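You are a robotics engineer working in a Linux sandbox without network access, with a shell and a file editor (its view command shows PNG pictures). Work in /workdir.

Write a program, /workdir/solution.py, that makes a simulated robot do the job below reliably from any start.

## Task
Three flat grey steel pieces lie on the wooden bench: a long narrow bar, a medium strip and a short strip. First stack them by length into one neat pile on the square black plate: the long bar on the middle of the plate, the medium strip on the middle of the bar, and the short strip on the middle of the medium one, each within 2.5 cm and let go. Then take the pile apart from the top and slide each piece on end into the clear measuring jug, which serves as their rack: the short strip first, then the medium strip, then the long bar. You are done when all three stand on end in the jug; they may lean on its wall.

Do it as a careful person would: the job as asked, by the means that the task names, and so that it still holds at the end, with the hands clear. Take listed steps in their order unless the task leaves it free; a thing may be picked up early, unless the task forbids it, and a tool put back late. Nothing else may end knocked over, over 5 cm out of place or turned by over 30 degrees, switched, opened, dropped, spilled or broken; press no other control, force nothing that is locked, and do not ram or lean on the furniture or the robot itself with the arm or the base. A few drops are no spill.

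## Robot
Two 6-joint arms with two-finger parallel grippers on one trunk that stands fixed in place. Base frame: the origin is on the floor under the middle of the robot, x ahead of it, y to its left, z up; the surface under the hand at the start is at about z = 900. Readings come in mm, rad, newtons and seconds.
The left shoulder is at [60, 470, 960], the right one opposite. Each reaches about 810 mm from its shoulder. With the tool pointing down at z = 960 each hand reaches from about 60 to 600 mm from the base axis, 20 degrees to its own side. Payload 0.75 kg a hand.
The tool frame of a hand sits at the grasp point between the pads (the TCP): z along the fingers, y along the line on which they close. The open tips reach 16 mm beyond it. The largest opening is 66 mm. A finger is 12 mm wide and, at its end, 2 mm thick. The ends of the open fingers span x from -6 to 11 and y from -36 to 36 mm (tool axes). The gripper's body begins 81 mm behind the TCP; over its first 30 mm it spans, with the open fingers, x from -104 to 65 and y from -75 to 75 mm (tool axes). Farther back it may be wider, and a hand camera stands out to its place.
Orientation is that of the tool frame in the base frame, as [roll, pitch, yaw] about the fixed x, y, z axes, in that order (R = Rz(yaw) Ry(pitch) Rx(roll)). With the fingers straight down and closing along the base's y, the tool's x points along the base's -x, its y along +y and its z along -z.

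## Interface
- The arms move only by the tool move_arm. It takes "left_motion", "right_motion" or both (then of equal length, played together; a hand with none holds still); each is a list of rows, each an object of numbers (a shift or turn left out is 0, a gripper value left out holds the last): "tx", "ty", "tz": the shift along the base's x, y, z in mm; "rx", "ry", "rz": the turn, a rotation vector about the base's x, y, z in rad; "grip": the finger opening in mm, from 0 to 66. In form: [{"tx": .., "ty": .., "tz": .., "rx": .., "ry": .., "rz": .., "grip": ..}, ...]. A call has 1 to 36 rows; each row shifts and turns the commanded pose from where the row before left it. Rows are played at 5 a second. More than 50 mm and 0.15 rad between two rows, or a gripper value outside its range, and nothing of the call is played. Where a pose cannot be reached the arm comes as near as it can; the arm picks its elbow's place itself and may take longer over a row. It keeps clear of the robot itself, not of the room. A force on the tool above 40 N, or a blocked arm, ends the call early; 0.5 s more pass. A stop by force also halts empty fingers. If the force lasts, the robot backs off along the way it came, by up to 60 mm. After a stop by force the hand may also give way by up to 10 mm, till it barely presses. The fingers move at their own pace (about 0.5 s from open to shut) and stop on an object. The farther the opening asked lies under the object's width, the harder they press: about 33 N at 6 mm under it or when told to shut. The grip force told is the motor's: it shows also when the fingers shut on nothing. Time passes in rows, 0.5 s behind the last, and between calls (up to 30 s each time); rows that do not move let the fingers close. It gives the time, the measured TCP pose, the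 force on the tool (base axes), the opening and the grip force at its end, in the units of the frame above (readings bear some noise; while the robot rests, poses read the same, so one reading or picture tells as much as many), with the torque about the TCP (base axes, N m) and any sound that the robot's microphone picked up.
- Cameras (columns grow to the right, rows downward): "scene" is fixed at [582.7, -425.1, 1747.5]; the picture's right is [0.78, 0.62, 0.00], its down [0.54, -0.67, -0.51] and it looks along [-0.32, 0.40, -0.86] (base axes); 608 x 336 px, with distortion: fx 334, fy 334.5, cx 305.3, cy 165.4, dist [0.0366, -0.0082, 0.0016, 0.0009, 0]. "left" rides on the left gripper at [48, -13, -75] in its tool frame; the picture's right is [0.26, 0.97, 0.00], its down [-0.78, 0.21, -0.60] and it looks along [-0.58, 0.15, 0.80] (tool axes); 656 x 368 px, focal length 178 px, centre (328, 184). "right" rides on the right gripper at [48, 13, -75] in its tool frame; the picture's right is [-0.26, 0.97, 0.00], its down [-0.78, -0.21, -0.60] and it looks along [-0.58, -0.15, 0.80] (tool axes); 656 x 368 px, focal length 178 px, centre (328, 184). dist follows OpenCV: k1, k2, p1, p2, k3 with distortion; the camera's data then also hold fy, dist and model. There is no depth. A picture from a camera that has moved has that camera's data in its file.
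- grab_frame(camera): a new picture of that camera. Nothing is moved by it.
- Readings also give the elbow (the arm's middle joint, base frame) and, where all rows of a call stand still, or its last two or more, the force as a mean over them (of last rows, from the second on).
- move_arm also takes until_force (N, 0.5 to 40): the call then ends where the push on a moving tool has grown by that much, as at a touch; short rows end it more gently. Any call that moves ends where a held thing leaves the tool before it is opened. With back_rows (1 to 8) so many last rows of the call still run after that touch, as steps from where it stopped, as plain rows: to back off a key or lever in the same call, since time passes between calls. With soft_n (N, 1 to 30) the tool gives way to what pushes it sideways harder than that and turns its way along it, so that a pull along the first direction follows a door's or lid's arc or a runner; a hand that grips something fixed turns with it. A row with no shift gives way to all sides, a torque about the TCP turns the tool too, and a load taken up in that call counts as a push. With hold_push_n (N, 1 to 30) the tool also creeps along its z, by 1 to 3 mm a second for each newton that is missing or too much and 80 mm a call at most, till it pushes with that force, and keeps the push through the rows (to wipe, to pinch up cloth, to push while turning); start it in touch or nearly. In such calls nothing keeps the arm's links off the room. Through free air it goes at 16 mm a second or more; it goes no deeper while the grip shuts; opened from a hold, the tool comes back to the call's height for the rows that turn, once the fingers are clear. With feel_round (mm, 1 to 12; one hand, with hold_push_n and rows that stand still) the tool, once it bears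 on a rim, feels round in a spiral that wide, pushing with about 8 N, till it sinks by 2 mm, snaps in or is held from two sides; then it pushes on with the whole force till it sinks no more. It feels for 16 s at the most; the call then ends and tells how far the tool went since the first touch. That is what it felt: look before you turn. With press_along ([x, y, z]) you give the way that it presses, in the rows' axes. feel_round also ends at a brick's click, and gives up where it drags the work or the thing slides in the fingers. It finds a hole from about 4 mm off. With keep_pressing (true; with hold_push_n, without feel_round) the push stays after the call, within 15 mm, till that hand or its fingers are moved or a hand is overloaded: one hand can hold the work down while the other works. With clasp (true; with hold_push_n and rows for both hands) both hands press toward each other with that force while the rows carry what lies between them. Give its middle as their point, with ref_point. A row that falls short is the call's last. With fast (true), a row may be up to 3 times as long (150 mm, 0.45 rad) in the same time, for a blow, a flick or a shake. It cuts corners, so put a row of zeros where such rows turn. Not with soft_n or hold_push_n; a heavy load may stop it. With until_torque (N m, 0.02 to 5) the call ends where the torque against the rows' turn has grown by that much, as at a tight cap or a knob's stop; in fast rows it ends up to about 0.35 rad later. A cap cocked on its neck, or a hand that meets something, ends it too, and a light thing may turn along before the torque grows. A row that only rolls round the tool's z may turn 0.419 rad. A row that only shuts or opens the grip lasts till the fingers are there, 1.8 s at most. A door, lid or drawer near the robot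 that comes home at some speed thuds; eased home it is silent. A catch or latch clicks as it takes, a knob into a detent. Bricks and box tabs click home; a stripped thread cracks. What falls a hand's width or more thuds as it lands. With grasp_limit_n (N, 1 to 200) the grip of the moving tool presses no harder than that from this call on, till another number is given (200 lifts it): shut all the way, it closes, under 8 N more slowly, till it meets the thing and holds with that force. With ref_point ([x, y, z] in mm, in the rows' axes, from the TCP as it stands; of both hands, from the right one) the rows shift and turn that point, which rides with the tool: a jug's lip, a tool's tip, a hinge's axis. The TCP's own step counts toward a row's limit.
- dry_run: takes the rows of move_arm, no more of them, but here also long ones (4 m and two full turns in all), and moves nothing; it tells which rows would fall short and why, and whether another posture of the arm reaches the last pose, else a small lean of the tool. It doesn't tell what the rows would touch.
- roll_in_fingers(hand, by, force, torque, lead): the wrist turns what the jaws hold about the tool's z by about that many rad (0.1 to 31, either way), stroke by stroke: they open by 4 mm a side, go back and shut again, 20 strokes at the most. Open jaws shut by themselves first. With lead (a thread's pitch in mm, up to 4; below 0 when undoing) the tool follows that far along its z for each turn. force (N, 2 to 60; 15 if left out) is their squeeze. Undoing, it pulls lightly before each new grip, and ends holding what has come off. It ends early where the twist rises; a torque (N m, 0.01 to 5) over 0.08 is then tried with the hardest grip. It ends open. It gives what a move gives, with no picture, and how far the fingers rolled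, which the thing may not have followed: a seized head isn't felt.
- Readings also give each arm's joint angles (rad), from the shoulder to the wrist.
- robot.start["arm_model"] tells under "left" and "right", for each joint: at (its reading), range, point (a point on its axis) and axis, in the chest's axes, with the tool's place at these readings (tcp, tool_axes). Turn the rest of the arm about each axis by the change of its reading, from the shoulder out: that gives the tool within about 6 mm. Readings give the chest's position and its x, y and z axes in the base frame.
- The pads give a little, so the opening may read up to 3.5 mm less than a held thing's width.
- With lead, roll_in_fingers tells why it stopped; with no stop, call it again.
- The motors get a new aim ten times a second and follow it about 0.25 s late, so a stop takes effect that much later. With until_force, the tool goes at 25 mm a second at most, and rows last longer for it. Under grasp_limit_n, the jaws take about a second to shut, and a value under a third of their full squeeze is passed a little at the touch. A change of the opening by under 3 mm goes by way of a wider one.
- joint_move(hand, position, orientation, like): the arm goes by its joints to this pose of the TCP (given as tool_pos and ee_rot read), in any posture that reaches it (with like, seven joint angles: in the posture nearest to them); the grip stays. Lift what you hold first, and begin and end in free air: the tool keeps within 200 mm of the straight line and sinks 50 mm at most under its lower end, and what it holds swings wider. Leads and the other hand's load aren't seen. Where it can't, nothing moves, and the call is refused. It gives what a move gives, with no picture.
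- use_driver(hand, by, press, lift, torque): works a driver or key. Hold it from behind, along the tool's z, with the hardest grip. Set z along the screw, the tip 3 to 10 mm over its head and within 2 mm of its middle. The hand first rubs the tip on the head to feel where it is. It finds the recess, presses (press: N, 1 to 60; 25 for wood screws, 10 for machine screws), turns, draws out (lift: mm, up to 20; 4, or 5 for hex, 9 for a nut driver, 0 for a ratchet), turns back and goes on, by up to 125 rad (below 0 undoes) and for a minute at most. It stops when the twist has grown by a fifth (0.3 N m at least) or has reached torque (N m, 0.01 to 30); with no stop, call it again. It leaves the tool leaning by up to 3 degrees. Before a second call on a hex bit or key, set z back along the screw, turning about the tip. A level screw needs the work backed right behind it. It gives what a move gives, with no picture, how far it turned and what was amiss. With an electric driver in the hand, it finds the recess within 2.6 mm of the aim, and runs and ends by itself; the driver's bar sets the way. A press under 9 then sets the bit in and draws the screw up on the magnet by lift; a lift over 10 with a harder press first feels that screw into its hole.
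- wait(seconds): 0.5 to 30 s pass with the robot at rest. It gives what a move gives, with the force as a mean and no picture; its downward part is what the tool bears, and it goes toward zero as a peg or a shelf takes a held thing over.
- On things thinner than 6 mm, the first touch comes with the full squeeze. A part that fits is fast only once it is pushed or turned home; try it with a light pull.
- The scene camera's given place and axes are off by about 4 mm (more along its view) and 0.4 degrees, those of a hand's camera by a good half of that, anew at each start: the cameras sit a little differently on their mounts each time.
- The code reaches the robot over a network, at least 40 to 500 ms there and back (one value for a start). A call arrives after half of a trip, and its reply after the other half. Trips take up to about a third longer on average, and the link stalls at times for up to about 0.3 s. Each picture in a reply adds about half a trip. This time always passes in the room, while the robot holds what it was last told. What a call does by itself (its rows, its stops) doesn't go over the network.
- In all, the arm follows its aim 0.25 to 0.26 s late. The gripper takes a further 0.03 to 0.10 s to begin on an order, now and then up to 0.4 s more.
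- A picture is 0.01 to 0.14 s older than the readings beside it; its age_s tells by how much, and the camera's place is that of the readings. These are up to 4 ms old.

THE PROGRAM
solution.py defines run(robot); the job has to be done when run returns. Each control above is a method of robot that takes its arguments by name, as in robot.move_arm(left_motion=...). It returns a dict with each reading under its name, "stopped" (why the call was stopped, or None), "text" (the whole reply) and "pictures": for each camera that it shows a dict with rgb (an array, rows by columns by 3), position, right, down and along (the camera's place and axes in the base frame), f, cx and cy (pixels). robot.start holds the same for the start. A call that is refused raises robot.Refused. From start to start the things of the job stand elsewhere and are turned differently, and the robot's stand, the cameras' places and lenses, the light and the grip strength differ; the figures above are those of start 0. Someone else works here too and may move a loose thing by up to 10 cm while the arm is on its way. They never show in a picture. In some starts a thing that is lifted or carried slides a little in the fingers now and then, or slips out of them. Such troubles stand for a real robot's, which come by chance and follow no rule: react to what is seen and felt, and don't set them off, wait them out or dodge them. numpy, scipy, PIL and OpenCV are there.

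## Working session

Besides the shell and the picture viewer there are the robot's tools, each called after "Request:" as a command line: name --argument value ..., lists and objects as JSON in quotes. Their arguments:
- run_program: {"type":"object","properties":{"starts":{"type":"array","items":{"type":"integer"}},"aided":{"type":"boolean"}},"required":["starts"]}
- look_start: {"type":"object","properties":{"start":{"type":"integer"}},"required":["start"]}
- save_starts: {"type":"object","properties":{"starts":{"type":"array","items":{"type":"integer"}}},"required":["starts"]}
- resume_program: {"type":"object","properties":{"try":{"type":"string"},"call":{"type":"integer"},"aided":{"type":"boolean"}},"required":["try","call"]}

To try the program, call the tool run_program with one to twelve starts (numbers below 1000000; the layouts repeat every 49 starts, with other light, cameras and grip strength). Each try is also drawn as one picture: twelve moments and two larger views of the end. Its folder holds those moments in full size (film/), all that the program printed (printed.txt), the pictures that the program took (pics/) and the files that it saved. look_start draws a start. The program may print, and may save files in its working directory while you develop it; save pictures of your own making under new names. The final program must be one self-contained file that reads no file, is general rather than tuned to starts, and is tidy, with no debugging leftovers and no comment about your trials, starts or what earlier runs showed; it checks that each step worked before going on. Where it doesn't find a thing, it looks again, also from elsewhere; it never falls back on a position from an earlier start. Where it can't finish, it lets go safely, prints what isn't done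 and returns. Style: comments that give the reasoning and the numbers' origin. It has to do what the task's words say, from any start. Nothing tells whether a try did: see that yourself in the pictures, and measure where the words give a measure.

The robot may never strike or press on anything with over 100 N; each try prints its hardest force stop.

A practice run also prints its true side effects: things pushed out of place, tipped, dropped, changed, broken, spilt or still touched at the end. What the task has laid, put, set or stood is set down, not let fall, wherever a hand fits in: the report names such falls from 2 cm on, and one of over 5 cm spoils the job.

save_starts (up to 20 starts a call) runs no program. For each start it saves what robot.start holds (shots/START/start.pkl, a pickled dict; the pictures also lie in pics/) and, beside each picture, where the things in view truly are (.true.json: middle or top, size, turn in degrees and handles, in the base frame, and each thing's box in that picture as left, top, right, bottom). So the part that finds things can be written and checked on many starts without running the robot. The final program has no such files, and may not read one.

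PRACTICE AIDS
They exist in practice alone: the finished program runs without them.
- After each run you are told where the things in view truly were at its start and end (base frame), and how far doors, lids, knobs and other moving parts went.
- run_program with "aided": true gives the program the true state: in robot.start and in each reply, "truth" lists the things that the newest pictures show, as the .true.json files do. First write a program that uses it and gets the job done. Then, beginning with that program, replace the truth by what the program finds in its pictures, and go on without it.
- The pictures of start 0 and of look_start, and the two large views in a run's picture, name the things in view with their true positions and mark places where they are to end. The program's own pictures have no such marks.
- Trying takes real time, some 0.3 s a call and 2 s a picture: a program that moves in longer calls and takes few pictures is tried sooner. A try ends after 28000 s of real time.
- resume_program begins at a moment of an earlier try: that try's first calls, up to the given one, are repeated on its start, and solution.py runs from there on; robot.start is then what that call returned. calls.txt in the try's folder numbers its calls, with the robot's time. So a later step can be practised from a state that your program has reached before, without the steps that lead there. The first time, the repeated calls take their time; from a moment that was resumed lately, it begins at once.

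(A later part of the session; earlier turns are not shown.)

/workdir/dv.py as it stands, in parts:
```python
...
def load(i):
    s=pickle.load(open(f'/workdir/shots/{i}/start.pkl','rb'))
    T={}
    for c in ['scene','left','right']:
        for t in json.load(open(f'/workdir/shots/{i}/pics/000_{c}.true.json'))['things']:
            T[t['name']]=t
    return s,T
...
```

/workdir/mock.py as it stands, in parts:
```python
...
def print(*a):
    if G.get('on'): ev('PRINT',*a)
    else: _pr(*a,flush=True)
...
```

Request:
run_program --starts '[137,142,148,193,150,154,157,161,168,175,181,189]' --aided true

```text
start 137: the program ran to its end; ended at 682 s after 536 calls; force stops 0; side effects: none; picture: runs/034_start137/film.png
truly, at the start (base frame, mm): sawn flat bar middle [503.0, -272.0, 905.0], turned 180.0 degrees; scaly cover plate middle [531.0, -42.0, 903.0], turned 109.0 degrees; long butt strip middle [548.0, -367.0, 904.0], turned 180.0 degrees; short butt strip middle [555.0, 303.0, 904.0], turned 180.0 degrees; water jug middle [535.0, 147.0, 972.0], turned 8.0 degrees
truly, at the end (base frame, mm): sawn flat bar middle [535.0, 136.0, 1003.0], turned 148.0 degrees; scaly cover plate middle [531.0, -42.0, 903.0], turned 109.0 degrees; long butt strip middle [526.0, 141.0, 970.0], turned 145.0 degrees; short butt strip middle [529.0, 139.0, 956.0], turned 145.0 degrees; vice jaw middle [255.0, 770.0, 970.0], slid to -0.0 (shut 0.0, open 80.0); vice screw bar middle [180.0, 770.0, 946.0], turned to -0.0 degrees (shut 0.0, open 200.0)
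truly, parts that move: vice jaw slides from 0 (shut) to 80 (open) mm: -0 at the start, -0 to -0 on the way, -0 at the end; vice screw bar turns from 0 (shut) to 200 (open) degrees: -0 at the start, -0 to -0 on the way, -0 at the end
[680] Done: the pile was built, and all three pieces stand in the jug.
END ('lon', 122, 907.0, 16) ('med', 122, 904.0, 6) ('sho', 124, 904.0, 10)
calls 536 looks 55 cpu 67

start 142: the program ran to its end; ended at 690 s after 535 calls; force stops 0; side effects: none; picture: runs/034_start142/film.png
truly, at the start (base frame, mm): sawn flat bar middle [487.0, -22.0, 905.0], turned -180.0 degrees; scaly cover plate middle [460.0, 122.0, 903.0], turned -13.0 degrees; long butt strip middle [330.0, -107.0, 904.0], turned -180.0 degrees; short butt strip middle [427.0, 481.0, 904.0], turned -180.0 degrees; water jug middle [376.0, 334.0, 972.0], turned 153.0 degrees; left fitting bench drawer middle [448.0, 529.0, 778.0], slid to 0.0 (shut 0.0, open 415.0); safety goggles middle [760.0, 500.0, 937.0], turned -90.0 degrees; steel offcut middle [737.0, 283.0, 918.0], turned -110.0 degrees; steel offcut middle [735.0, 237.0, 918.0], turned 30.0 degrees; scrap dish middle [760.0, 260.0, 921.0], turned -180.0 degrees; steel offcut middle [784.0, 283.0, 918.0], turned -180.0 degrees; steel offcut middle [787.0, 236.0, 918.0], turned -40.0 degrees
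truly, at the end (base frame, mm): sawn flat bar middle [404.0, 319.0, 1001.0], turned -25.0 degrees; scaly cover plate middle [460.0, 122.0, 903.0], turned -13.0 degrees; long butt strip middle [397.0, 324.0, 970.0], turned 154.0 degrees; short butt strip middle [400.0, 322.0, 956.0], turned -26.0 degrees; water jug middle [376.0, 334.0, 972.0], turned 154.0 degrees
truly, parts that move: left fitting bench drawer slides from 0 (shut) to 415 (open) mm: 0 at the start, 0 to 0 on the way, 0 at the end; vice jaw slides from 0 (shut) to 80 (open) mm: -0 at the start, -0 to -0 on the way, -0 at the end; right fitting bench drawer slides from 0 (shut) to 415 (open) mm: 0 at the start, 0 to 0 on the way, 0 at the end; vice screw bar turns from 0 (shut) to 200 (open) degrees: -0 at the start, -0 to -0 on the way, -0 at the end
[99] Trying again: the long bar has slipped out of the fingers.
[576] Trying again: the long bar has slipped out of the fingers.
[681] Done: the pile was built, and all three pieces stand in the jug.
END ('lon', 121, 904.0, 17) ('med', 121, 904.0, 8) ('sho', 123, 904.0, 12)
calls 535 looks 60 cpu 67

start 148: the program ran to its end; ended at 584 s after 431 calls; force stops 0; side effects: none; picture: runs/034_start148/film.png
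truly, at the start (base frame, mm): sawn flat bar middle [375.0, -52.0, 905.0], turned 180.0 degrees; scaly cover plate middle [421.0, 67.0, 903.0], turned -7.0 degrees; long butt strip middle [486.0, -132.0, 904.0], turned 180.0 degrees; short butt strip middle [381.0, 456.0, 904.0], turned 180.0 degrees; water jug middle [416.0, 296.0, 972.0], turned 121.0 degrees; safety goggles middle [760.0, 400.0, 937.0], turned -90.0 degrees; steel offcut middle [737.0, 183.0, 918.0], turned -110.0 degrees; vice jaw middle [255.0, 720.0, 970.0], slid to -0.0 (shut 0.0, open 80.0); steel offcut middle [735.0, 137.0, 918.0], turned 30.0 degrees; scrap dish middle [760.0, 160.0, 921.0], turned 180.0 degrees; steel offcut middle [784.0, 183.0, 918.0], turned 180.0 degrees
truly, at the end (base frame, mm): sawn flat bar middle [441.0, 273.0, 1003.0], turned 153.0 degrees; scaly cover plate middle [422.0, 67.0, 903.0], turned -7.0 degrees; long butt strip middle [431.0, 276.0, 970.0], turned -28.0 degrees; short butt strip middle [433.0, 267.0, 955.0], turned -26.0 degrees; vice jaw middle [255.0, 720.0, 970.0], slid to -0.0 (shut 0.0, open 80.0); vice screw bar middle [180.0, 720.0, 946.0], turned to -0.0 degrees (shut 0.0, open 200.0); water jug middle [418.0, 294.0, 972.0], turned 120.0 degrees
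truly, parts that move: vice jaw slides from 0 (shut) to 80 (open) mm: -0 at the start, -0 to -0 on the way, -0 at the end; vice screw bar turns from 0 (shut) to 200 (open) degrees: -0 at the start, -0 to -0 on the way, -0 at the end
[581] Done: the pile was built, and all three pieces stand in the jug.
END ('lon', 122, 907.0, 17) ('med', 122, 904.0, 7) ('sho', 126, 904.0, 16)
calls 431 looks 44 cpu 50

start 193: the program ran to its end; ended at 647 s after 418 calls; force stops 0; side effects: none; picture: runs/034_start193/film.png
truly, at the start (base frame, mm): sawn flat bar middle [510.0, -76.0, 905.0], turned -180.0 degrees; scaly cover plate middle [347.0, 47.0, 903.0], turned 106.0 degrees; long butt strip middle [347.0, -171.0, 904.0], turned -180.0 degrees; short butt strip middle [473.0, 454.0, 904.0], turned -180.0 degrees; water jug middle [352.0, 287.0, 972.0], turned -27.0 degrees; safety goggles middle [760.0, 450.0, 937.0], turned -90.0 degrees; steel offcut middle [737.0, 233.0, 918.0], turned -110.0 degrees; steel offcut middle [735.0, 187.0, 918.0], turned 30.0 degrees
truly, at the end (base frame, mm): sawn flat bar middle [353.0, 288.0, 1001.0], turned 150.0 degrees; scaly cover plate middle [347.0, 47.0, 903.0], turned 106.0 degrees; long butt strip middle [346.0, 291.0, 970.0], turned 150.0 degrees; short butt strip middle [349.0, 289.0, 956.0], turned -30.0 degrees; vice jaw middle [255.0, 770.0, 970.0], slid to -0.0 (shut 0.0, open 80.0); vice screw bar middle [180.0, 770.0, 946.0], turned to -0.0 degrees (shut 0.0, open 200.0); water jug middle [352.0, 288.0, 972.0], turned -27.0 degrees
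truly, parts that move: vice jaw slides from 0 (shut) to 80 (open) mm: -0 at the start, -0 to -0 on the way, -0 at the end; vice screw bar turns from 0 (shut) to 200 (open) degrees: -0 at the start, -0 to -0 on the way, -0 at the end
[212] Trying again: the short strip has slipped out of the fingers.
[518] Trying again: the long bar has slipped out of the fingers.
[644] Done: the pile was built, and all three pieces stand in the jug.
END ('lon', 121, 904.0, 15) ('med', 121, 904.0, 7) ('sho', 123, 904.0, 11)
calls 418 looks 42 cpu 33

start 150: the program ran to its end; ended at 505 s after 409 calls; force stops 0; side effects: none; picture: runs/034_start150/film.png
truly, at the start (base frame, mm): sawn flat bar middle [497.0, -128.0, 905.0], turned 180.0 degrees; scaly cover plate middle [395.0, -1.0, 903.0], turned -74.0 degrees; long butt strip middle [371.0, -184.0, 904.0], turned 180.0 degrees; short butt strip middle [428.0, 444.0, 904.0], turned 180.0 degrees; water jug middle [388.0, 226.0, 972.0], turned 32.0 degrees
truly, at the end (base frame, mm): sawn flat bar middle [390.0, 209.0, 1001.0], turned 141.0 degrees; scaly cover plate middle [395.0, -1.0, 903.0], turned -74.0 degrees; long butt strip middle [383.0, 213.0, 970.0], turned 141.0 degrees; water jug middle [389.0, 226.0, 972.0], turned 33.0 degrees
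truly, parts that move: vice jaw slides from 0 (shut) to 80 (open) mm: -0 at the start, -0 to -0 on the way, -0 at the end; vice screw bar turns from 0 (shut) to 200 (open) degrees: -0 at the start, -0 to -0 on the way, -0 at the end
[304] Trying again: the medium strip has slipped out of the fingers.
[502] Done: the pile was built, and all three pieces stand in the jug.
END ('lon', 121, 904.0, 16) ('med', 121, 904.0, 7) ('sho', 123, 904.0, 11)
calls 409 looks 43 cpu 35

start 154: the program ran to its end; ended at 543 s after 429 calls; force stops 0; side effects: none; picture: runs/034_start154/film.png
truly, at the start (base frame, mm): sawn flat bar middle [336.0, -162.0, 905.0], turned -180.0 degrees; scaly cover plate middle [444.0, -14.0, 903.0], turned -120.0 degrees; long butt strip middle [338.0, -269.0, 904.0], turned -180.0 degrees; short butt strip middle [389.0, 332.0, 904.0], turned -180.0 degrees; jug top [335.0, 204.0, 904.0], turned 176.0 degrees; water jug middle [320.0, 205.0, 972.0], turned 176.0 degrees
truly, at the end (base frame, mm): sawn flat bar middle [347.0, 192.0, 1001.0], turned 135.0 degrees; scaly cover plate middle [444.0, -14.0, 903.0], turned -120.0 degrees; long butt strip middle [343.0, 199.0, 970.0], turned 135.0 degrees; short butt strip middle [347.0, 197.0, 956.0], turned -45.0 degrees; vice screw bar middle [180.0, 820.0, 946.0], turned to -0.0 degrees (shut 0.0, open 200.0); water jug middle [322.0, 205.0, 972.0], turned 176.0 degrees
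truly, parts that move: vice screw bar turns from 0 (shut) to 200 (open) degrees: -0 at the start, -0 to -0 on the way, -0 at the end; left fitting bench drawer slides from 0 (shut) to 415 (open) mm: 0 at the start, 0 to 0 on the way, 0 at the end; right fitting bench drawer slides from 0 (shut) to 415 (open) mm: 0 at the start, 0 to 0 on the way, 0 at the end; vice jaw slides from 0 (shut) to 80 (open) mm: -0 at the start, -0 to -0 on the way, -0 at the end
[541] Done: the pile was built, and all three pieces stand in the jug.
END ('lon', 121, 904.0, 15) ('med', 121, 904.0, 8) ('sho', 124, 904.0, 12)
calls 429 looks 47 cpu 37

start 157: the program ran to its end; ended at 661 s after 456 calls; force stops 0; side effects: none; picture: runs/034_start157/film.png
truly, at the start (base frame, mm): sawn flat bar middle [491.0, -69.0, 905.0], turned -180.0 degrees; scaly cover plate middle [472.0, 93.0, 903.0], turned -117.0 degrees; long butt strip middle [356.0, -202.0, 904.0], turned -180.0 degrees; short butt strip middle [475.0, 454.0, 904.0], turned -180.0 degrees; jug top [431.0, 305.0, 904.0], turned -21.0 degrees; water jug middle [445.0, 300.0, 972.0], turned -21.0 degrees
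truly, at the end (base frame, mm): sawn flat bar middle [453.0, 299.0, 1001.0], turned 157.0 degrees; scaly cover plate middle [472.0, 93.0, 903.0], turned -117.0 degrees; long butt strip middle [445.0, 301.0, 970.0], turned -24.0 degrees; short butt strip middle [449.0, 300.0, 956.0], turned 156.0 degrees; vice jaw middle [255.0, 820.0, 970.0], slid to -0.0 (shut 0.0, open 80.0); water jug middle [452.0, 299.0, 972.0], turned -19.0 degrees; vice screw bar middle [180.0, 820.0, 946.0], turned to -0.0 degrees (shut 0.0, open 200.0)
truly, parts that move: vice jaw slides from 0 (shut) to 80 (open) mm: -0 at the start, -0 to -0 on the way, -0 at the end; vice screw bar turns from 0 (shut) to 200 (open) degrees: -0 at the start, -0 to -0 on the way, -0 at the end; left fitting bench drawer slides from 0 (shut) to 415 (open) mm: 0 at the start, 0 to 0 on the way, 0 at the end
[658] Done: the pile was built, and all three pieces stand in the jug.
END ('lon', 121, 904.0, 15) ('med', 121, 904.0, 7) ('sho', 123, 904.0, 11)
calls 456 looks 46 cpu 37

start 161: the program ran to its end; ended at 489 s after 435 calls; force stops 0; side effects: none; picture: runs/034_start161/film.png
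truly, at the start (base frame, mm): sawn flat bar middle [375.0, -354.0, 905.0], turned 180.0 degrees; scaly cover plate middle [413.0, -209.0, 903.0], turned -178.0 degrees; long butt strip middle [360.0, -441.0, 904.0], turned 180.0 degrees; short butt strip middle [477.0, 199.0, 904.0], turned 180.0 degrees; jug top [416.0, 17.0, 904.0], turned -30.0 degrees; water jug middle [429.0, 9.0, 972.0], turned -30.0 degrees
truly, at the end (base frame, mm): sawn flat bar middle [427.0, 36.0, 1006.0], turned 59.0 degrees; scaly cover plate middle [413.0, -209.0, 903.0], turned -178.0 degrees; long butt strip middle [422.0, 23.0, 969.0], turned 55.0 degrees; short butt strip middle [424.0, 26.0, 955.0], turned 55.0 degrees; jug top [420.0, 18.0, 904.0], turned -31.0 degrees; vice jaw middle [255.0, 720.0, 970.0], slid to -0.0 (shut 0.0, open 80.0); vice screw bar middle [180.0, 720.0, 946.0], turned to -0.0 degrees (shut 0.0, open 200.0)
truly, parts that move: vice jaw slides from 0 (shut) to 80 (open) mm: -0 at the start, -0 to -0 on the way, -0 at the end; vice screw bar turns from 0 (shut) to 200 (open) degrees: -0 at the start, -0 to -0 on the way, -0 at the end; left fitting bench drawer slides from 0 (shut) to 415 (open) mm: 0 at the start, 0 to 0 on the way, 0 at the end
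[402] Trying again: the long bar has slipped out of the fingers.
[487] Done: the pile was built, and all three pieces stand in the jug.
END ('lon', 123, 911.0, 19) ('med', 123, 904.0, 6) ('sho', 126, 904.0, 9)
calls 435 looks 46 cpu 37

start 168: the program ran to its end; ended at 415 s after 359 calls; force stops 0; side effects: none; picture: runs/034_start168/film.png
truly, at the start (base frame, mm): sawn flat bar middle [475.0, -256.0, 905.0], turned 180.0 degrees; scaly cover plate middle [325.0, -127.0, 903.0], turned -142.0 degrees; long butt strip middle [476.0, -331.0, 904.0], turned 180.0 degrees; short butt strip middle [492.0, 282.0, 904.0], turned 180.0 degrees; water jug middle [534.0, 72.0, 972.0], turned -72.0 degrees
truly, at the end (base frame, mm): sawn flat bar middle [539.0, 70.0, 1007.0], turned 136.0 degrees; scaly cover plate middle [325.0, -127.0, 903.0], turned -142.0 degrees; long butt strip middle [531.0, 82.0, 969.0], turned 140.0 degrees
truly, parts that move: vice jaw slides from 0 (shut) to 80 (open) mm: -0 at the start, -0 to -0 on the way, -0 at the end; vice screw bar turns from 0 (shut) to 200 (open) degrees: -0 at the start, -0 to -0 on the way, -0 at the end
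[148] Trying again: the short strip does not lie as it did.
[413] Done: the pile was built, and all three pieces stand in the jug.
END ('lon', 123, 912.0, 19) ('med', 123, 904.0, 5) ('sho', 126, 904.0, 8)
calls 359 looks 39 cpu 30

start 175: the program ran to its end; ended at 410 s after 348 calls; force stops 0; side effects: none; picture: runs/034_start175/film.png
truly, at the start (base frame, mm): sawn flat bar middle [413.0, -200.0, 905.0], turned -180.0 degrees; scaly cover plate middle [393.0, -82.0, 903.0], turned -3.0 degrees; long butt strip middle [424.0, -262.0, 904.0], turned -180.0 degrees; short butt strip middle [463.0, 281.0, 904.0], turned -180.0 degrees; water jug middle [502.0, 127.0, 972.0], turned 7.0 degrees; right fitting bench drawer middle [498.0, -129.0, 778.0], slid to 0.0 (shut 0.0, open 415.0)
truly, at the end (base frame, mm): sawn flat bar middle [506.0, 117.0, 1006.0], turned 148.0 degrees; scaly cover plate middle [393.0, -82.0, 903.0], turned -3.0 degrees; long butt strip middle [492.0, 121.0, 969.0], turned 139.0 degrees; short butt strip middle [495.0, 118.0, 955.0], turned -42.0 degrees
truly, parts that move: right fitting bench drawer slides from 0 (shut) to 415 (open) mm: 0 at the start, 0 to 0 on the way, 0 at the end; vice jaw slides from 0 (shut) to 80 (open) mm: -0 at the start, -0 to -0 on the way, -0 at the end; left fitting bench drawer slides from 0 (shut) to 415 (open) mm: 0 at the start, 0 to 0 on the way, 0 at the end; vice screw bar turns from 0 (shut) to 200 (open) degrees: -0 at the start, -0 to -0 on the way, -0 at the end
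[408] Done: the pile was built, and all three pieces stand in the jug.
END ('lon', 123, 910.0, 19) ('med', 123, 904.0, 5) ('sho', 125, 904.0, 9)
calls 348 looks 36 cpu 27

start 181: the program ran to its end; ended at 653 s after 444 calls; force stops 0; side effects: none; picture: runs/034_start181/film.png
truly, at the start (base frame, mm): sawn flat bar middle [565.0, -152.0, 905.0], turned 180.0 degrees; scaly cover plate middle [471.0, -23.0, 903.0], turned -122.0 degrees; long butt strip middle [436.0, -250.0, 904.0], turned 180.0 degrees; short butt strip middle [365.0, 324.0, 904.0], turned 180.0 degrees; water jug middle [532.0, 214.0, 972.0], turned -98.0 degrees
truly, at the end (base frame, mm): sawn flat bar middle [549.0, 220.0, 1001.0], turned 154.0 degrees; scaly cover plate middle [471.0, -24.0, 903.0], turned -122.0 degrees; long butt strip middle [542.0, 224.0, 970.0], turned 154.0 degrees; short butt strip middle [545.0, 222.0, 957.0], turned -26.0 degrees; vice jaw middle [305.0, 770.0, 970.0], slid to -0.0 (shut 0.0, open 80.0); vice screw bar middle [230.0, 770.0, 946.0], turned to -0.0 degrees (shut 0.0, open 200.0)
truly, parts that move: vice jaw slides from 0 (shut) to 80 (open) mm: -0 at the start, -0 to -0 on the way, -0 at the end; vice screw bar turns from 0 (shut) to 200 (open) degrees: -0 at the start, -0 to -0 on the way, -0 at the end; right fitting bench drawer slides from 0 (shut) to 415 (open) mm: 0 at the start, 0 to 0 on the way, 0 at the end; left fitting bench drawer slides from 0 (shut) to 415 (open) mm: 0 at the start, 0 to 0 on the way, 0 at the end
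[650] Done: the pile was built, and all three pieces stand in the jug.
END ('lon', 121, 904.0, 16) ('med', 121, 904.0, 8) ('sho', 123, 904.0, 11)
calls 444 looks 46 cpu 42

start 189: the program ran to its end; ended at 813 s after 521 calls; force stops 0; side effects: none; picture: runs/034_start189/film.png
truly, at the start (base frame, mm): sawn flat bar middle [509.0, -260.0, 905.0], turned 180.0 degrees; scaly cover plate middle [472.0, -97.0, 903.0], turned -132.0 degrees; long butt strip middle [360.0, -326.0, 904.0], turned 180.0 degrees; short butt strip middle [516.0, 302.0, 904.0], turned 180.0 degrees; water jug middle [514.0, 196.0, 972.0], turned -3.0 degrees; right fitting bench drawer middle [498.0, -129.0, 778.0], slid to 0.0 (shut 0.0, open 415.0)
truly, at the end (base frame, mm): sawn flat bar middle [519.0, 187.0, 1007.0], turned 150.0 degrees; scaly cover plate middle [472.0, -97.0, 903.0], turned -132.0 degrees; long butt strip middle [506.0, 194.0, 969.0], turned 149.0 degrees
truly, parts that move: right fitting bench drawer slides from 0 (shut) to 415 (open) mm: 0 at the start, 0 to 0 on the way, 0 at the end; vice jaw slides from 0 (shut) to 80 (open) mm: -0 at the start, -0 to -0 on the way, -0 at the end; left fitting bench drawer slides from 0 (shut) to 415 (open) mm: 0 at the start, 0 to 0 on the way, 0 at the end; vice screw bar turns from 0 (shut) to 200 (open) degrees: -0 at the start, -0 to -0 on the way, -0 at the end
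[430] Trying again: the short strip has slipped out of the fingers.
[810] Done: the pile was built, and all three pieces stand in the jug.
END ('lon', 123, 912.0, 18) ('med', 123, 904.0, 3) ('sho', 126, 904.0, 8)
calls 521 looks 56 cpu 72
```

```bash
cd /workdir && cat dev/mock5.txt | cut -c1-220; pgrep -fa mock.py; cat > t41.py <<'EOF'
"""true pile offsets at the moment the pile is complete, and the order of racking"""
import sys,pickle,glob,numpy as np
N=['scaly cover plate','sawn flat bar','long butt strip','short butt strip']
for r in sorted(sum([glob.glob(a) for a in sys.argv[1:]],[])):
    L=pickle.load(open(r+'/log.pkl','rb'));T={};best=None;order=[];n=0
    for k,(kind,kw,rep) in enumerate(L['calls']):
        for t in rep.get('truth') or []: T[t['name']]=t
        if not all(x in T for x in N+['water jug']): continue
        z=[T[x]['foot_top_z'][0] for x in N[1:]]
        if np.allclose(z,[906,916,924],atol=1.1) and min(rep.get('left_gripper_width',66),rep.get('right_gripper_width',66))>60 or np.allclose(z,[906,916,924],atol=1.1) and best is None:
            c=np.array([T[x]['centre'][:2] for x in N]);best=np.round(np.hypot(*np.diff(c,axis=0).T)).tolist();n+=1
        for x in N[1:]:
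            if x not in order and T[x]['foot_top_z'][0]<935 and T[x]['centre'][2]>945 and np.hypot(*(np.array(T[x]['centre'])-T['water jug']['centre'])[:2])<55: order.append(x)
    f=max(np.linalg.norm(rep.get(s+'_contact_force',[0,0,0])) for _,_,rep in L['calls'] for s in('left','right'))
    print(r,'pile',best,n,'order',[x[:5] for x in order],'max force %.0f'%f)
EOF
python t41.py 'runs/034*'
```

```text
0 ok picks 8 calls 220 room -10  z1015 w50 t37 strain 47  19s 
2 ok picks 7 calls 188 room -0  z1015 w50 t30 strain 27  7s 
8 ok picks 11 calls 293 room 10  strain 24  58s 
9 ok picks 11 calls 283 room -6 sink/let_go/back_off/slide/follow z957 w66 t45 strain 35  45s  the left hand cannot get to its place.
12 ok picks 12 calls 284 room -4 stand_up z945 w50 t21 strain 13  35s 
14 ok picks 7 calls 192 room -0 slide_in/follow z1021 w56 t30 strain 23  21s 
15 ok picks 7 calls 208 room -11 pick/approach/travel/follow z1019 w66 t23 strain 30  19s drag
17 ok picks 11 calls 296 room -1 slide_in/follow z1021 w56 t30 strain 21  71s 
18 ok picks 6 calls 180 room -9  z1014 w50 t51 strain 54  10s 
25 ok picks 10 calls 255 room 8  strain 8  27s  the right hand cannot get to its place.
26 ok picks 6 calls 170 room -1 slide_in/follow z1021 w56 t30 strain 2  9s 
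32 ok picks 11 calls 278 room -1 slide_in/follow z1021 w56 t30 strain 33  37s 
35 ok picks 8 calls 219 room 2 pick/approach/travel/follow z1013 w66 t27 strain 47  34s 
36 ok picks 9 calls 218 room -3  z1015 w50 t37 strain 48  18s 
37 ok picks 7 calls 198 room -0  z1015 w50 t30 strain 33  16s 
38 ok picks 9 calls 235 room -1 slide_in/follow z1021 w56 t30 strain 21  21s 
39 ok picks 10 calls 254 room -1 slide_in/follow z1021 w56 t30 strain 51  36s 
41 ok picks 10 calls 256 room -6  z1015 w50 t44 strain 32  31s 
48 ok picks 9 calls 246 room 6  strain 9  12s  the jug stands out of reach.
runs/034_start137 pile [6.0, 3.0, 2.0] 19 order ['short', 'long ', 'sawn '] max force 33
runs/034_start142 pile [4.0, 4.0, 1.0] 22 order ['short', 'long ', 'sawn '] max force 31
runs/034_start148 pile [3.0, 2.0, 3.0] 18 order ['short', 'long ', 'sawn '] max force 32
runs/034_start150 pile [5.0, 3.0, 6.0] 17 order ['short', 'long ', 'sawn '] max force 33
runs/034_start154 pile [2.0, 1.0, 1.0] 23 order ['short', 'long ', 'sawn '] max force 36
runs/034_start157 pile [1.0, 3.0, 3.0] 19 order ['short', 'long ', 'sawn '] max force 32
runs/034_start161 pile [1.0, 1.0, 0.0] 19 order ['short', 'long ', 'sawn '] max force 32
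runs/034_start168 pile [3.0, 4.0, 2.0] 18 order ['short', 'long ', 'sawn '] max force 34
runs/034_start175 pile [2.0, 1.0, 1.0] 15 order ['short', 'long ', 'sawn '] max force 34
runs/034_start181 pile [0.0, 3.0, 1.0] 16 order ['short', 'long ', 'sawn '] max force 31
runs/034_start189 pile [1.0, 4.0, 3.0] 34 order ['short', 'long ', 'sawn '] max force 39
runs/034_start193 pile [3.0, 3.0, 1.0] 19 order ['short', 'long ', 'sawn '] max force 34
```

View /workdir/runs/034_start142/film.png

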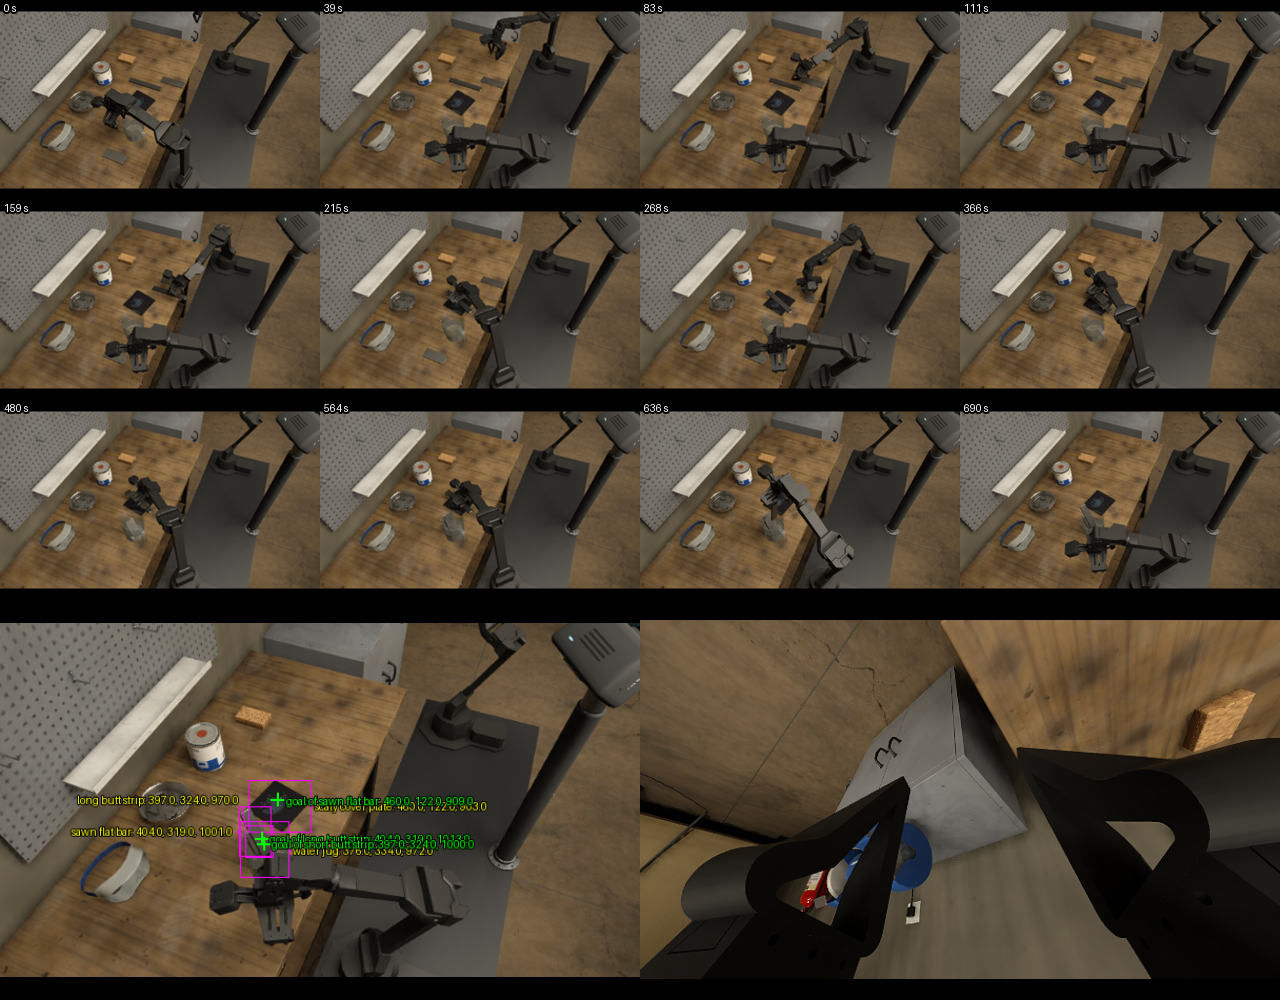

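```bash
cd /workdir && sed -n 135,500p src/p3.py
```

```text
    # -- grips and places

    def tip_level(self, name):
        """The height that the fingertips go down to beside a piece."""
        under = self.world.lying[name][0]
        return under if under < BENCH + 0.5 else under + SPARE

    def finger_room(self, name, T):
        """How much free space lies beside a piece where the fingers come down, on either side."""
        along, side, gap = grid([-14, 0, 12], [1, -1], np.arange(1, 25))
        yaw = yaw_and_tilt(T)[0]
        points = carry(pose(turn(2, yaw), carry(T, Held.TIPS[None])[..., 0, :]),
                       np.stack([along, side * (SIZE[name][1] / 2 + gap), 0 * gap], -1))
        free = self.world.ground(points, [name]) < self.tip_level(name) + 0.5
        return np.cumprod(free.reshape(yaw.shape + (3, 2, 24)).all(-3), -1).sum(-1)

    def flush(self, name, T):
        """Whether fingers that reach below a piece could also pinch another one under it."""
        edges = block((-8, 8), (-SIZE[name][1] / 2, SIZE[name][1] / 2), (0, 0))
        edges = carry(pose(turn(2, yaw_and_tilt(T)[0]), carry(T, Held.TIPS[None])[0]), edges)
        return (self.world.ground(edges, [name, PLATE], margin=5) > BENCH).any()

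    def grips(self, side, name, places, height, offset):
        """The poses and costs of pinching a piece at `places`: by place, by side and by tilt."""
        T = pinch(np.asarray(places)[..., None, None, :], height, np.array([[0], [np.pi]]), TILTS, offset)
        cost = self.hovering(side, T, min(SIZE[name][1] + 16, OPEN))
        if offset:  # it is to be stood up from there
            share, tilt = grid([0.9, 0.3, -0.4], np.array([10, 35, 60]) * DEG)
            tops = self.arc(T[..., :1, :, :], SIZE[name][0] - INSET[name], share, tilt, np.ones(1))[..., 0, :, :]
            top = self.cost(side, tops, SIZE[name][1]) + 3 * self.overload(side, tops, WEIGHT[name]) + 8 * (0.9 - share)
            cost = np.maximum(cost, top.min(-1, keepdims=True))
        cost += self.overload(side, T, WEIGHT[name] * (PROPPED if offset else 1))
        # Nearly upright fingers hold best, and the camera sees most.
        return T, cost + ((TILTS - 10 * DEG) / (8 * DEG)) ** 2

    def picks(self, side, name, offset):
        """Like grips, for a piece as it lies among its neighbours."""
        T, cost = self.grips(side, name, self.world.place(name), self.tip_level(name), offset)
        return T, cost + over(self.finger_room(name, T).min(-1), 17, 5)

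    def end_offset(self, name):
        return INSET[name] - SIZE[name][0] / 2

    def crowding(self, name, places, but=()):
        """The cost of laying a piece at `places` for how near it comes to other things."""
        points = carry(pose(turn(2, places[..., 2]), places * [1, 1, 0] + UP * (BENCH + 35)), body(name, (12, 3, 1)))
        cost = over(self.jug_distance(points).min(-1), 25, 3)
        for other in self.world.flat_things([name, *but]):
            cost = cost + over(self.world.gap(other, points).min(-1), 26, 5)
        return cost

    def pile_height(self, name):
        """The height of a piece's underside in the finished pile."""
        return BENCH + SIZE[PLATE][2] + sum(SIZE[n][2] for n in PIECES[:PIECES.index(name)])

    def map_bench(self, picture):
        """Note where the bench is free but for the job's flat things, by a scene picture."""
        points = np.stack(np.meshgrid(np.arange(80) * 10, np.arange(-60, 61) * 10, BENCH, indexing="ij"), -1)[:, :, 0]
        pixels = picture.pixels(self.world.camera(picture), points)
        wood = (picture.grey(sample(picture.rgb, pixels)) < 0.5) & (sample(picture.blind(None, [], 0), pixels) < 0.2)
        self.bare = wood | (self.world.ground(points, margin=14) > BENCH)

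    def bare_share(self, points):
        """The share of the points (..., k, 3) that lie on free bench."""
        x, y = np.round(points[..., 0] / 10).astype(int), np.round(points[..., 1] / 10).astype(int) + 60
        return self.bare[np.clip(x, 0, 79), np.clip(y, 0, 120)].mean(-1)

    def footprint(self, name, places, grown):
        return carry(pose(turn(2, places[..., 2]), places * [1, 1, 0]), body(name, (9, 3, 1), grown))

    def free_spots(self, name, near):
        """Places on bare wood, amid the things, where a piece can lie; the nearest first."""
        spots = np.stack(grid(np.arange(320, 621, 30), np.arange(-400, 441, 30), np.arange(0, 180, 30) * DEG), -1)
        spots = spots[(self.crowding(name, spots) < 1) & (self.bare_share(self.footprint(name, spots, 12.0)) > 0.93)]
        if not len(spots):
            raise Stuck(f"there is no room to lay the {name} down")
        return spots[np.argsort(length(spots[:, :2] - near[:2]))[:700]]

    def laying(self, side, held, spots):
        """How a piece in the hand is laid on the spots, either way round.

        Returns the poses that hold it flat there, those that stand it on its foot first, and the costs.
        """
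        spots = spots[:, None] + np.array([[0], [np.pi]]) * UP
        if not held.hangs:
            flat = pinch(spots, BENCH, 0.0, held.swing + np.pi / 2, -held.ahead)
            return flat, None, self.hovering(side, flat, OPEN, held)
        flat = pinch(spots[..., None, :], BENCH, 0.0, TILTS, -held.ahead)
        cost = self.hovering(side, flat, OPEN) + np.abs(TILTS - 15 * DEG) * 10
        flat = np.take_along_axis(flat, cost.argmin(-1)[..., None, None, None], -3)[..., 0, :, :]
        feet = spots * [1, 1, 0] + heading(spots[..., 2]) * SIZE[held.name][0] / 2 + UP * (BENCH + 2)
        upright = hand_pose(feet, spots[..., 2], held.swing + HANG, held.foot)
        return flat, upright, cost.min(-1) + self.cost(side, shifted(upright, 30 * UP), SIZE[held.name][1], held)

    def drags(self, name):
        """Ways to drag a piece: the points pressed on, their shifts, and the places reached."""
        place = self.world.place(name)
        # Pressed off its middle, a piece goes straight only along its length.
        kinds = [(0, eighth) for eighth in range(8)] + [(end, eighth) for end in (-0.3, 0.3) for eighth in (0, 4)]
        offset, eighth, distance = np.array([(*kind, distance) for kind in kinds for distance in (40, 80, 120)]).T
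        shifts = heading(place[2] + eighth * np.pi / 4) * distance[:, None]
        return place * [1, 1, 0] + heading(place[2]) * SIZE[name][0] * offset[:, None], shifts, place + shifts

    def dragging(self, side, name):
        """The first poses and the costs of the drags, with shut fingers: by drag, by yaw and by tilt."""
        world, place = self.world, self.world.place(name)
        points, shifts, ends = self.drags(name)
        yaws = world.arms[side].bearing(place) + np.arange(-3, 4)[:, None] * 30 * DEG
        tops = np.array([world.height_at(name, point) for point in points])
        T = pinch(points[:, None, None], tops[:, None, None], yaws, TILTS[1::3], 0.0)
        cost = np.maximum.reduce([self.hovering(side, shifted(T, part * shifts[:, None, None]), 0.0)
                                  for part in (0, 0.5, 1)]) + ((TILTS[1::3] - 10 * DEG) / (10 * DEG)) ** 2
        # On its way the piece must not come nearer to anything that it does not pass over.
        under = [other for other in world.flat_things([name]) if name in world.lying_on(other)]
        crowding = self.crowding(name, place + np.linspace(0, 1, 6)[:, None, None] * shifts, under)
        free = (crowding.max(0) < max(crowding[0, 0] + 10, 50)) & (self.bare_share(self.footprint(name, ends, 0.0)) > 0.8)
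        beside = [other for other in under if other != PLATE]
        left_on = sum(np.mean(world.gap(other, self.footprint(name, ends, 12.0)) < 0, -1) for other in beside)
        return T, cost + np.where(free, crowding[-1] + 2 * LIMIT * left_on + length(shifts) / 10, np.inf)[:, None, None]

    def relay(self, name, onward):
        """The best first move of a piece toward a place from which it can go on at the cost `onward`.

        It is carried by its middle, or hanging by its end, or dragged. Returns the cost in all, the arm,
        the kind of move, its detail, and the free spots with the cost of going on from each.
        """
        place, end = self.world.place(name), self.end_offset(name)
        spots = self.free_spots(name, place)
        count, places = len(spots), np.concatenate([spots, self.drags(name)[2]])
        swings = np.array([10, 30]) * DEG
        middles, ends, hanging = {}, {}, {}
        for side in self.world.arms:
            middles[side] = self.grips(side, name, places, BENCH, 0.0)[1].min(-2)
            ends[side] = self.grips(side, name, places, BENCH, end)[1].min((-2, -1))
            hanging[side] = np.array([self.laying(side, Held(name, s, -end, 0.0), spots)[2].min(-1) for s in swings])
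        # A place may also serve as the start of further moves. A piece held by its middle keeps the
        # hand's tilt; one held by its end does not, but standing it up is as much trouble again.
        ahead = onward(places) + np.zeros(len(places))
        for side in 2 * list(self.world.arms):
            by_tilt = (middles[side] + ahead[:, None])[:count].min(0)
            ahead = np.minimum.reduce([ahead, RELAY + (middles[side] + by_tilt).min(-1),
                                       2 * RELAY + ends[side] + (hanging[side] + ahead[:count]).min()])
        ahead, dragged = ahead[:count] + np.abs(wrap(spots[:, 2] - place[2], np.pi)) * 2, ahead[count:]
        choices, far = [], length((spots - place)[:, :2]) / 40
        for side in self.world.arms:
            by_tilt = (middles[side][:count] + (ahead + far)[:, None]).min(0)
            by_swing = (hanging[side] + ahead + far).min(-1)
            by_drag = self.dragging(side, name)[1].min((-2, -1)) + dragged
            choices += [((self.picks(side, name, 0.0)[1] + by_tilt).min(), side, "middle", by_tilt),
                        (self.picks(side, name, end)[1].min() + RELAY + by_swing.min(), side, "end", swings[by_swing.argmin()]),
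                        (by_drag.min() + RELAY, side, "drag", by_drag.argmin())]
        return *min(choices, key=lambda choice: choice[0]), spots, ahead

    def piling(self, side, name, place):
        """The cost of putting a piece on the pile, by the tilt of the hand."""
        return self.grips(side, name, place, self.pile_height(name), 0.0)[1].min(-2)

    def pile_yaw(self):
        """The pile's direction that makes building it and taking it apart cheapest."""
        world = self.world
        places = np.stack(grid(*world.place(PLATE)[:2, None], np.arange(0, 180, 6) * DEG), -1)
        total = self.crowding(BAR, places, [PLATE])
        racking = {side: self.rack_yaw(side)[0] for side in world.arms}
        for name in PIECES:
            height = self.pile_height(name)
            pick = {side: self.picks(side, name, 0.0)[1].min(-2) for side in world.arms}
            put = {side: self.piling(side, name, places) for side in world.arms}
            any_put = np.minimum.reduce([cost.min(-1) for cost in put.values()])
            relayed = RELAY + min(min(cost.min() for cost in pick.values()), LIMIT) + any_put
            total += np.minimum.reduce([(pick[side] + put[side]).min(-1) for side in world.arms] + [relayed])
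            for side in world.arms:
                end = self.grips(side, name, places, height + SPARE, self.end_offset(name))[1].min((-2, -1))
                racking[side] = racking[side] + np.minimum(end, RELAY + any_put)
        return places[np.argmin(total + np.minimum.reduce(list(racking.values()))), 2]

    # -- standing a piece up and into the jug

    @staticmethod
    def arc(grip, reach, share, tilt, part=np.arange(1, 13) / 12):
        """Poses that raise a pinched end until the piece hangs, while the hand tilts to `tilt`.

        With `share` 1 the hand swings about the far end, `reach` away; with less, that end
        slides along. The last sixth of the way lifts it off.
        """
        yaw, first = yaw_and_tilt(grip[..., None, :, :])
        angle = np.minimum(part * 1.2, 1) * 65 * DEG
        height = reach * np.sin(angle) + np.maximum(part * 6 - 5, 0) * (reach * (1 - np.sin(65 * DEG)) + 22)
        ahead = np.asarray(share)[..., None] * reach * (1 - np.cos(angle))
        points = carry(grip, Held.TIPS[None]) + heading(yaw) * ahead[..., None] + UP * height[:, None]
        return hand_pose(points, yaw, first + (np.asarray(tilt)[..., None] - first) * part, Held.TIPS)

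    def lift(self, side, name, grip, swing):
        """The best arc from a grip, which comes as near to the swing wanted as there is room for."""
        tilts = np.r_[np.linspace(yaw_and_tilt(grip)[1], swing + HANG, 4), np.array([10, 35, 60]) * DEG]
        share, tilt = grid([0.9, 0.6, 0.3, 0, -0.4], tilts)
        arcs = self.arc(grip, SIZE[name][0] - INSET[name], share, tilt)
        overload = self.overload(side, arcs, WEIGHT[name] * np.where(np.arange(12) < 9, PROPPED, 1))
        cost = (self.cost(side, arcs, SIZE[name][1]).mean(-1) + 3 * overload[:, 2:].max(-1) + 8 * (0.9 - share)
                + np.maximum(6 * (swing + HANG - tilt), 60 * (tilt - swing - HANG)))
        return arcs[np.argmin(cost)]

    def retilt(self, side, T, held, tilt):
        """A pose near T, as high or higher, in which the hand can take on this tilt with its load."""
        *shift, turned = grid([-220, -130, -60, 0, 60], [-120, -60, 0, 60, 120], [0, 40, 90], np.arange(-3, 4) * 20 * DEG)
        tips, shift = carry(T, Held.TIPS[None]), np.stack(shift, -1)
        poses = hand_pose(tips + shift @ turn(2, self.world.arms[side].bearing(tips[0])).T,
                          yaw_and_tilt(T)[0] + turned, tilt, Held.TIPS)
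        cost = self.cost(side, poses, SIZE[held.name][1], held, room=40) + self.astray(poses, held)
        return poses[np.argmin(cost + length(shift) / 10 + np.abs(turned) * 10)]

    def in_jug(self, held, yaw, height, entry_lean, pinched, foot=FOOT):
        """Poses that have a hanging piece's foot at these heights on its way into the jug."""
        lean = (pinched - foot) / (SIZE[held.name][0] - INSET[held.name])
        part = np.clip((np.asarray(height) - JUG_FLOOR) / (JUG_RIM + 25 - JUG_FLOOR), 0, 1)
        points = self.world.frame(JUG)[:3, 3] + heading(yaw) * foot + UP * np.asarray(height)[..., None]
        return hand_pose(points, yaw, held.swing - lean - (entry_lean - lean) * part, held.foot)

    def slide_in(self, side, held, yaw):
        """The cost of sliding a hanging piece into the jug, the lean at which it enters, and where its pinch goes.

        Far from the shoulder the hand cannot get high enough over the jug, so the foot goes first.
        """
        entries, pinches = grid(np.arange(0, -41, -10) * DEG, PINCHES)
        T = self.in_jug(held, np.asarray(yaw)[..., None, None], np.linspace(JUG_FLOOR, JUG_RIM + 30, 5),
                        entries[:, None], pinches[:, None])
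        cost = self.cost(side, T, SIZE[held.name][1] + 6, held, hollow=True, room=12).max(-1)
        cost += (pinches - PINCHES[0]) / 4 - entries * 25
        return cost.min(-1), entries[np.argmin(cost, -1)], pinches[np.argmin(cost, -1)]

    def best_swing(self, side, name, yaw):
        """The swing at which a piece goes into the jug best, and the cost of that."""
        swings = np.arange(20, 70, 7) * DEG
        cost = np.array([self.slide_in(side, Held(name, s, -self.end_offset(name), 0.0), yaw)[0] + s * 20 for s in swings])
        return cost.min(0), swings[np.argmin(cost, 0)]

    def rack_yaw(self, side):
        """The cost of racking all three with this arm, and the hand's heading for it."""
        yaws = self.world.arms[side].bearing(self.world.place(JUG)) + np.arange(-4, 5) * 12 * DEG
        cost = sum(self.best_swing(side, name, yaws)[0] for name in PIECES) + np.abs(np.arange(-4, 5))
        return cost.min(), yaws[np.argmin(cost)]

    # -- viewpoints and ways

    def floor_room(self, T, held):
        """How high the fingertips and their load are over the flat things."""
        points = FINGERTIP[2:4] if not held else np.concatenate([FINGERTIP[2:4], carry(held.frame, body(held.name, (3, 2, 1)))])
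        points = carry(T, points)
        return (points[..., 2] - self.world.ground(points, margin=45)).min(-1)

    @staticmethod
    def astray(T, held):
        """The cost of leaving the bench's middle, for the robot's mast or for the clutter at the back."""
        if not held:
            return over(length(T[..., :2, 3]), 240, 130)
        points = carry(T @ held.frame, body(held.name, (3, 1, 1)))
        return over(points[..., 1, 0], 320, 120) + over(points[..., 0].max(-1), 660, 860)

    def home(self, side):
        """A pose out of the other arm's way, in which this arm hides little from the scene camera."""
        world, scene = self.world, self.lenses["scene"]
        points = np.array([[x, 560 if side == "left" else -560, 1180] for x in (300, 230, 380, 460)], float)
        poses = hand_pose(points, world.arms[side].bearing(points), (points[:, 0] - 210) / 8 * DEG)
        pixels = scene.pixels(scene.told, WORKTOP)
        return min(poses, key=lambda T: sample(scene.blind(scene.told, world.arm_shapes(side, T), 4), pixels).sum())

    def lookouts(self, name):
        """Arms and poses from which the hands' cameras search a thing's whereabouts, the most telling first."""
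        world = self.world
        x0, x1, y0, y1 = world.whereabouts(name)
        places = [x0, y0, 0] + self.random.beta([2, 2, 1], [2, 2, 1], (400, 3)) * [x1 - x0, y1 - y0, np.pi]
        places = places[self.jug_distance(places * [1, 1, 0] + UP * (BENCH + 20)) > 0] if JUG in world.lying else places
        points = self.footprint(PLATE if name == JUG else name, places, 6.0)[:, ::2] + UP * BENCH
        heights = [1130, 1210] if name == JUG else [1050, 1130, 1210]  # over a jug whose place is in doubt
        x, y, z, turned, tilt = grid(np.arange(200, 601, 80), np.arange(-540, 541, 90), heights,
                                     np.array([-35, 0, 35]) * DEG, np.array([-10, 10, 30]) * DEG)
        views, shown = [], []
        for side, arm in world.arms.items():
            lens, tips = self.lenses[side], np.stack([x, y, z], -1)
            blind = lens.blind(arm.mount, lens.foreground(), 8)
            poses = hand_pose(tips, arm.bearing(tips) + turned, tilt)
            for T in poses[self.cost(side, poses, OPEN, room=60) + self.astray(poses, None) < 10]:
                camera = T @ arm.mount
                rays = camera[:3, 3] - points
                # Near and steep enough for some 3 mm a pixel, and not behind the jug's water.
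                clear = ((rays ** 2).sum(-1) < 620 * rays[..., 2]) & (sample(blind, lens.pixels(camera, points)) < 0.2)
                if name != JUG:
                    clear &= length((points + rays * 50 / rays[..., 2:] - world.place(JUG))[..., :2]) > RIM_RADIUS
                views.append((side, T))
                shown.append(clear.all(-1))
        shown = np.array(shown)
        while shown.size and shown.sum(1).max() > 4:
            best = np.argmax(shown.sum(1))
            shown = shown[:, ~shown[best]]
            yield views[best]

    def viewpoint(self, side, point, held, opening, avoid=()):
        """A pose from which the hand's camera sees `point`, unlike the views in `avoid`."""
        arm = self.world.arms[side]
        # The fingers hide the picture's lower half, and a load its middle.
        distance, aside, turned, tilt = grid([230, 280, 340, 420], np.array([-35, 35] if held else [-30, 0, 30]) * DEG,
                                             np.arange(-2, 3) * 22 * DEG, np.arange(-10, 51, 10) * DEG)
        sight = np.stack([-0.17 * np.cos(aside), np.sin(aside), np.cos(aside)], -1)
        T = hand_pose(point, arm.bearing(point) + turned, tilt, arm.mount[:3, 3] + sight * distance[:, None])
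        cost = (self.cost(side, T, opening, held, room=60) + over(self.floor_room(T, held), 50, 15) + self.astray(T, held)
                + distance / 40 + np.abs(aside) * 4 + np.abs(turned) * 4 + (tilt / (20 * DEG)) ** 2)
        for other in avoid:
            cost += 40 * np.exp(-(length(T[:, :3, 3] - other[:3, 3]) / 150) ** 2)
        best = np.argmin(cost)
        return T[best] if cost[best] < LIMIT else None

    def route(self, side, start, goal, held, opening):
        """A smooth way from one pose to another, as closely spaced poses.

        It is a Bezier curve in radius, bearing and height about the shoulder, and in the hand's
        yaw and tilt. Its three inner points are found by trying ever smaller random changes.
        """
        arm = self.world.arms[side]

        def polar(T):
            yaw, tilt = yaw_and_tilt(T)
            bearing = arm.bearing(T[:3, 3])
            return np.array([length((T[:3, 3] - arm.shoulder)[:2]), bearing, T[2, 3], wrap(yaw - bearing), tilt])

        ends = np.array([polar(start), polar(goal)])

        def curve(inner, count):
            t = np.linspace(0, 1, count)[:, None]
            weights = np.array([1, 4, 6, 4, 1]) * t ** np.arange(5) * (1 - t) ** np.arange(4, -1, -1)
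            radius, bearing, z, spin, tilt = np.moveaxis(weights[:, 1:4] @ inner + weights[:, ::4] @ ends, -1, 0)
            points = arm.shoulder * [1, 1, 0] + heading(bearing) * radius[..., None] + UP * z[..., None]
            return hand_pose(points, bearing + spin, tilt)

        def trouble(T):
            return (self.cost(side, T, opening, held, room=60) + over(self.floor_room(T, held), 32, 2)
                    + self.astray(T, held))

        def price(inner):
            T = curve(inner, 24)
            steps, cost = strides(T), trouble(T)
            along = 1 + np.minimum(cost[..., 1:] + cost[..., :-1], 5000) / 12
            if not held:
                return (steps * along).sum(-1) + cost.max(-1)
            # A load is kept low, in case it slips, and is raised where the shoulder can do that.
            along = along + np.maximum(T[..., 1:, 2, 3] - max(ends[:, 2]), 0) / 200
            raising = np.maximum(np.diff(arm.joints(T)[..., 1]), 0) * self.overload(side, T, WEIGHT[held.name])[..., 1:]
            return (steps * along + 300 * raising).sum(-1) + cost.max(-1)

        straight = ends[0] + np.array([[0.25], [0.5], [0.75]]) * (ends[1] - ends[0])
        best = straight
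        if trouble(curve(straight, 24)).max() > 3 and apart(start, goal) > 30:
            size = np.array([90, 0.12, 90, 0.25, 0.25])
            higher, nearer, tilted = grid([0, 60, 150, 250, 380], [0, -100, -220, 120], [0, 0.35])
            tried = straight + np.stack([nearer, 0 * higher, higher, 0 * higher, tilted], -1)[:, None]
            for scale in (1, 0.8, 0.6, 0.45, 0.3, 0.2, 0.12):
                elite = tried[np.argsort(price(tried))[:4]]
                tried = np.concatenate([elite, np.repeat(elite, 20, 0) + scale * size * self.random.normal(size=(80, 3, 5))
                                        * (self.random.random((80, 3, 5)) < 0.5)])
            best = tried[np.argmin(price(tried))]
        way = curve(best, 401)
        cost = trouble(way[::5])
        if cost.max() > 1.3 * max(cost[0], cost[-1], LIMIT):
            raise Stuck(f"the {side} arm has no free way")
        return way
```

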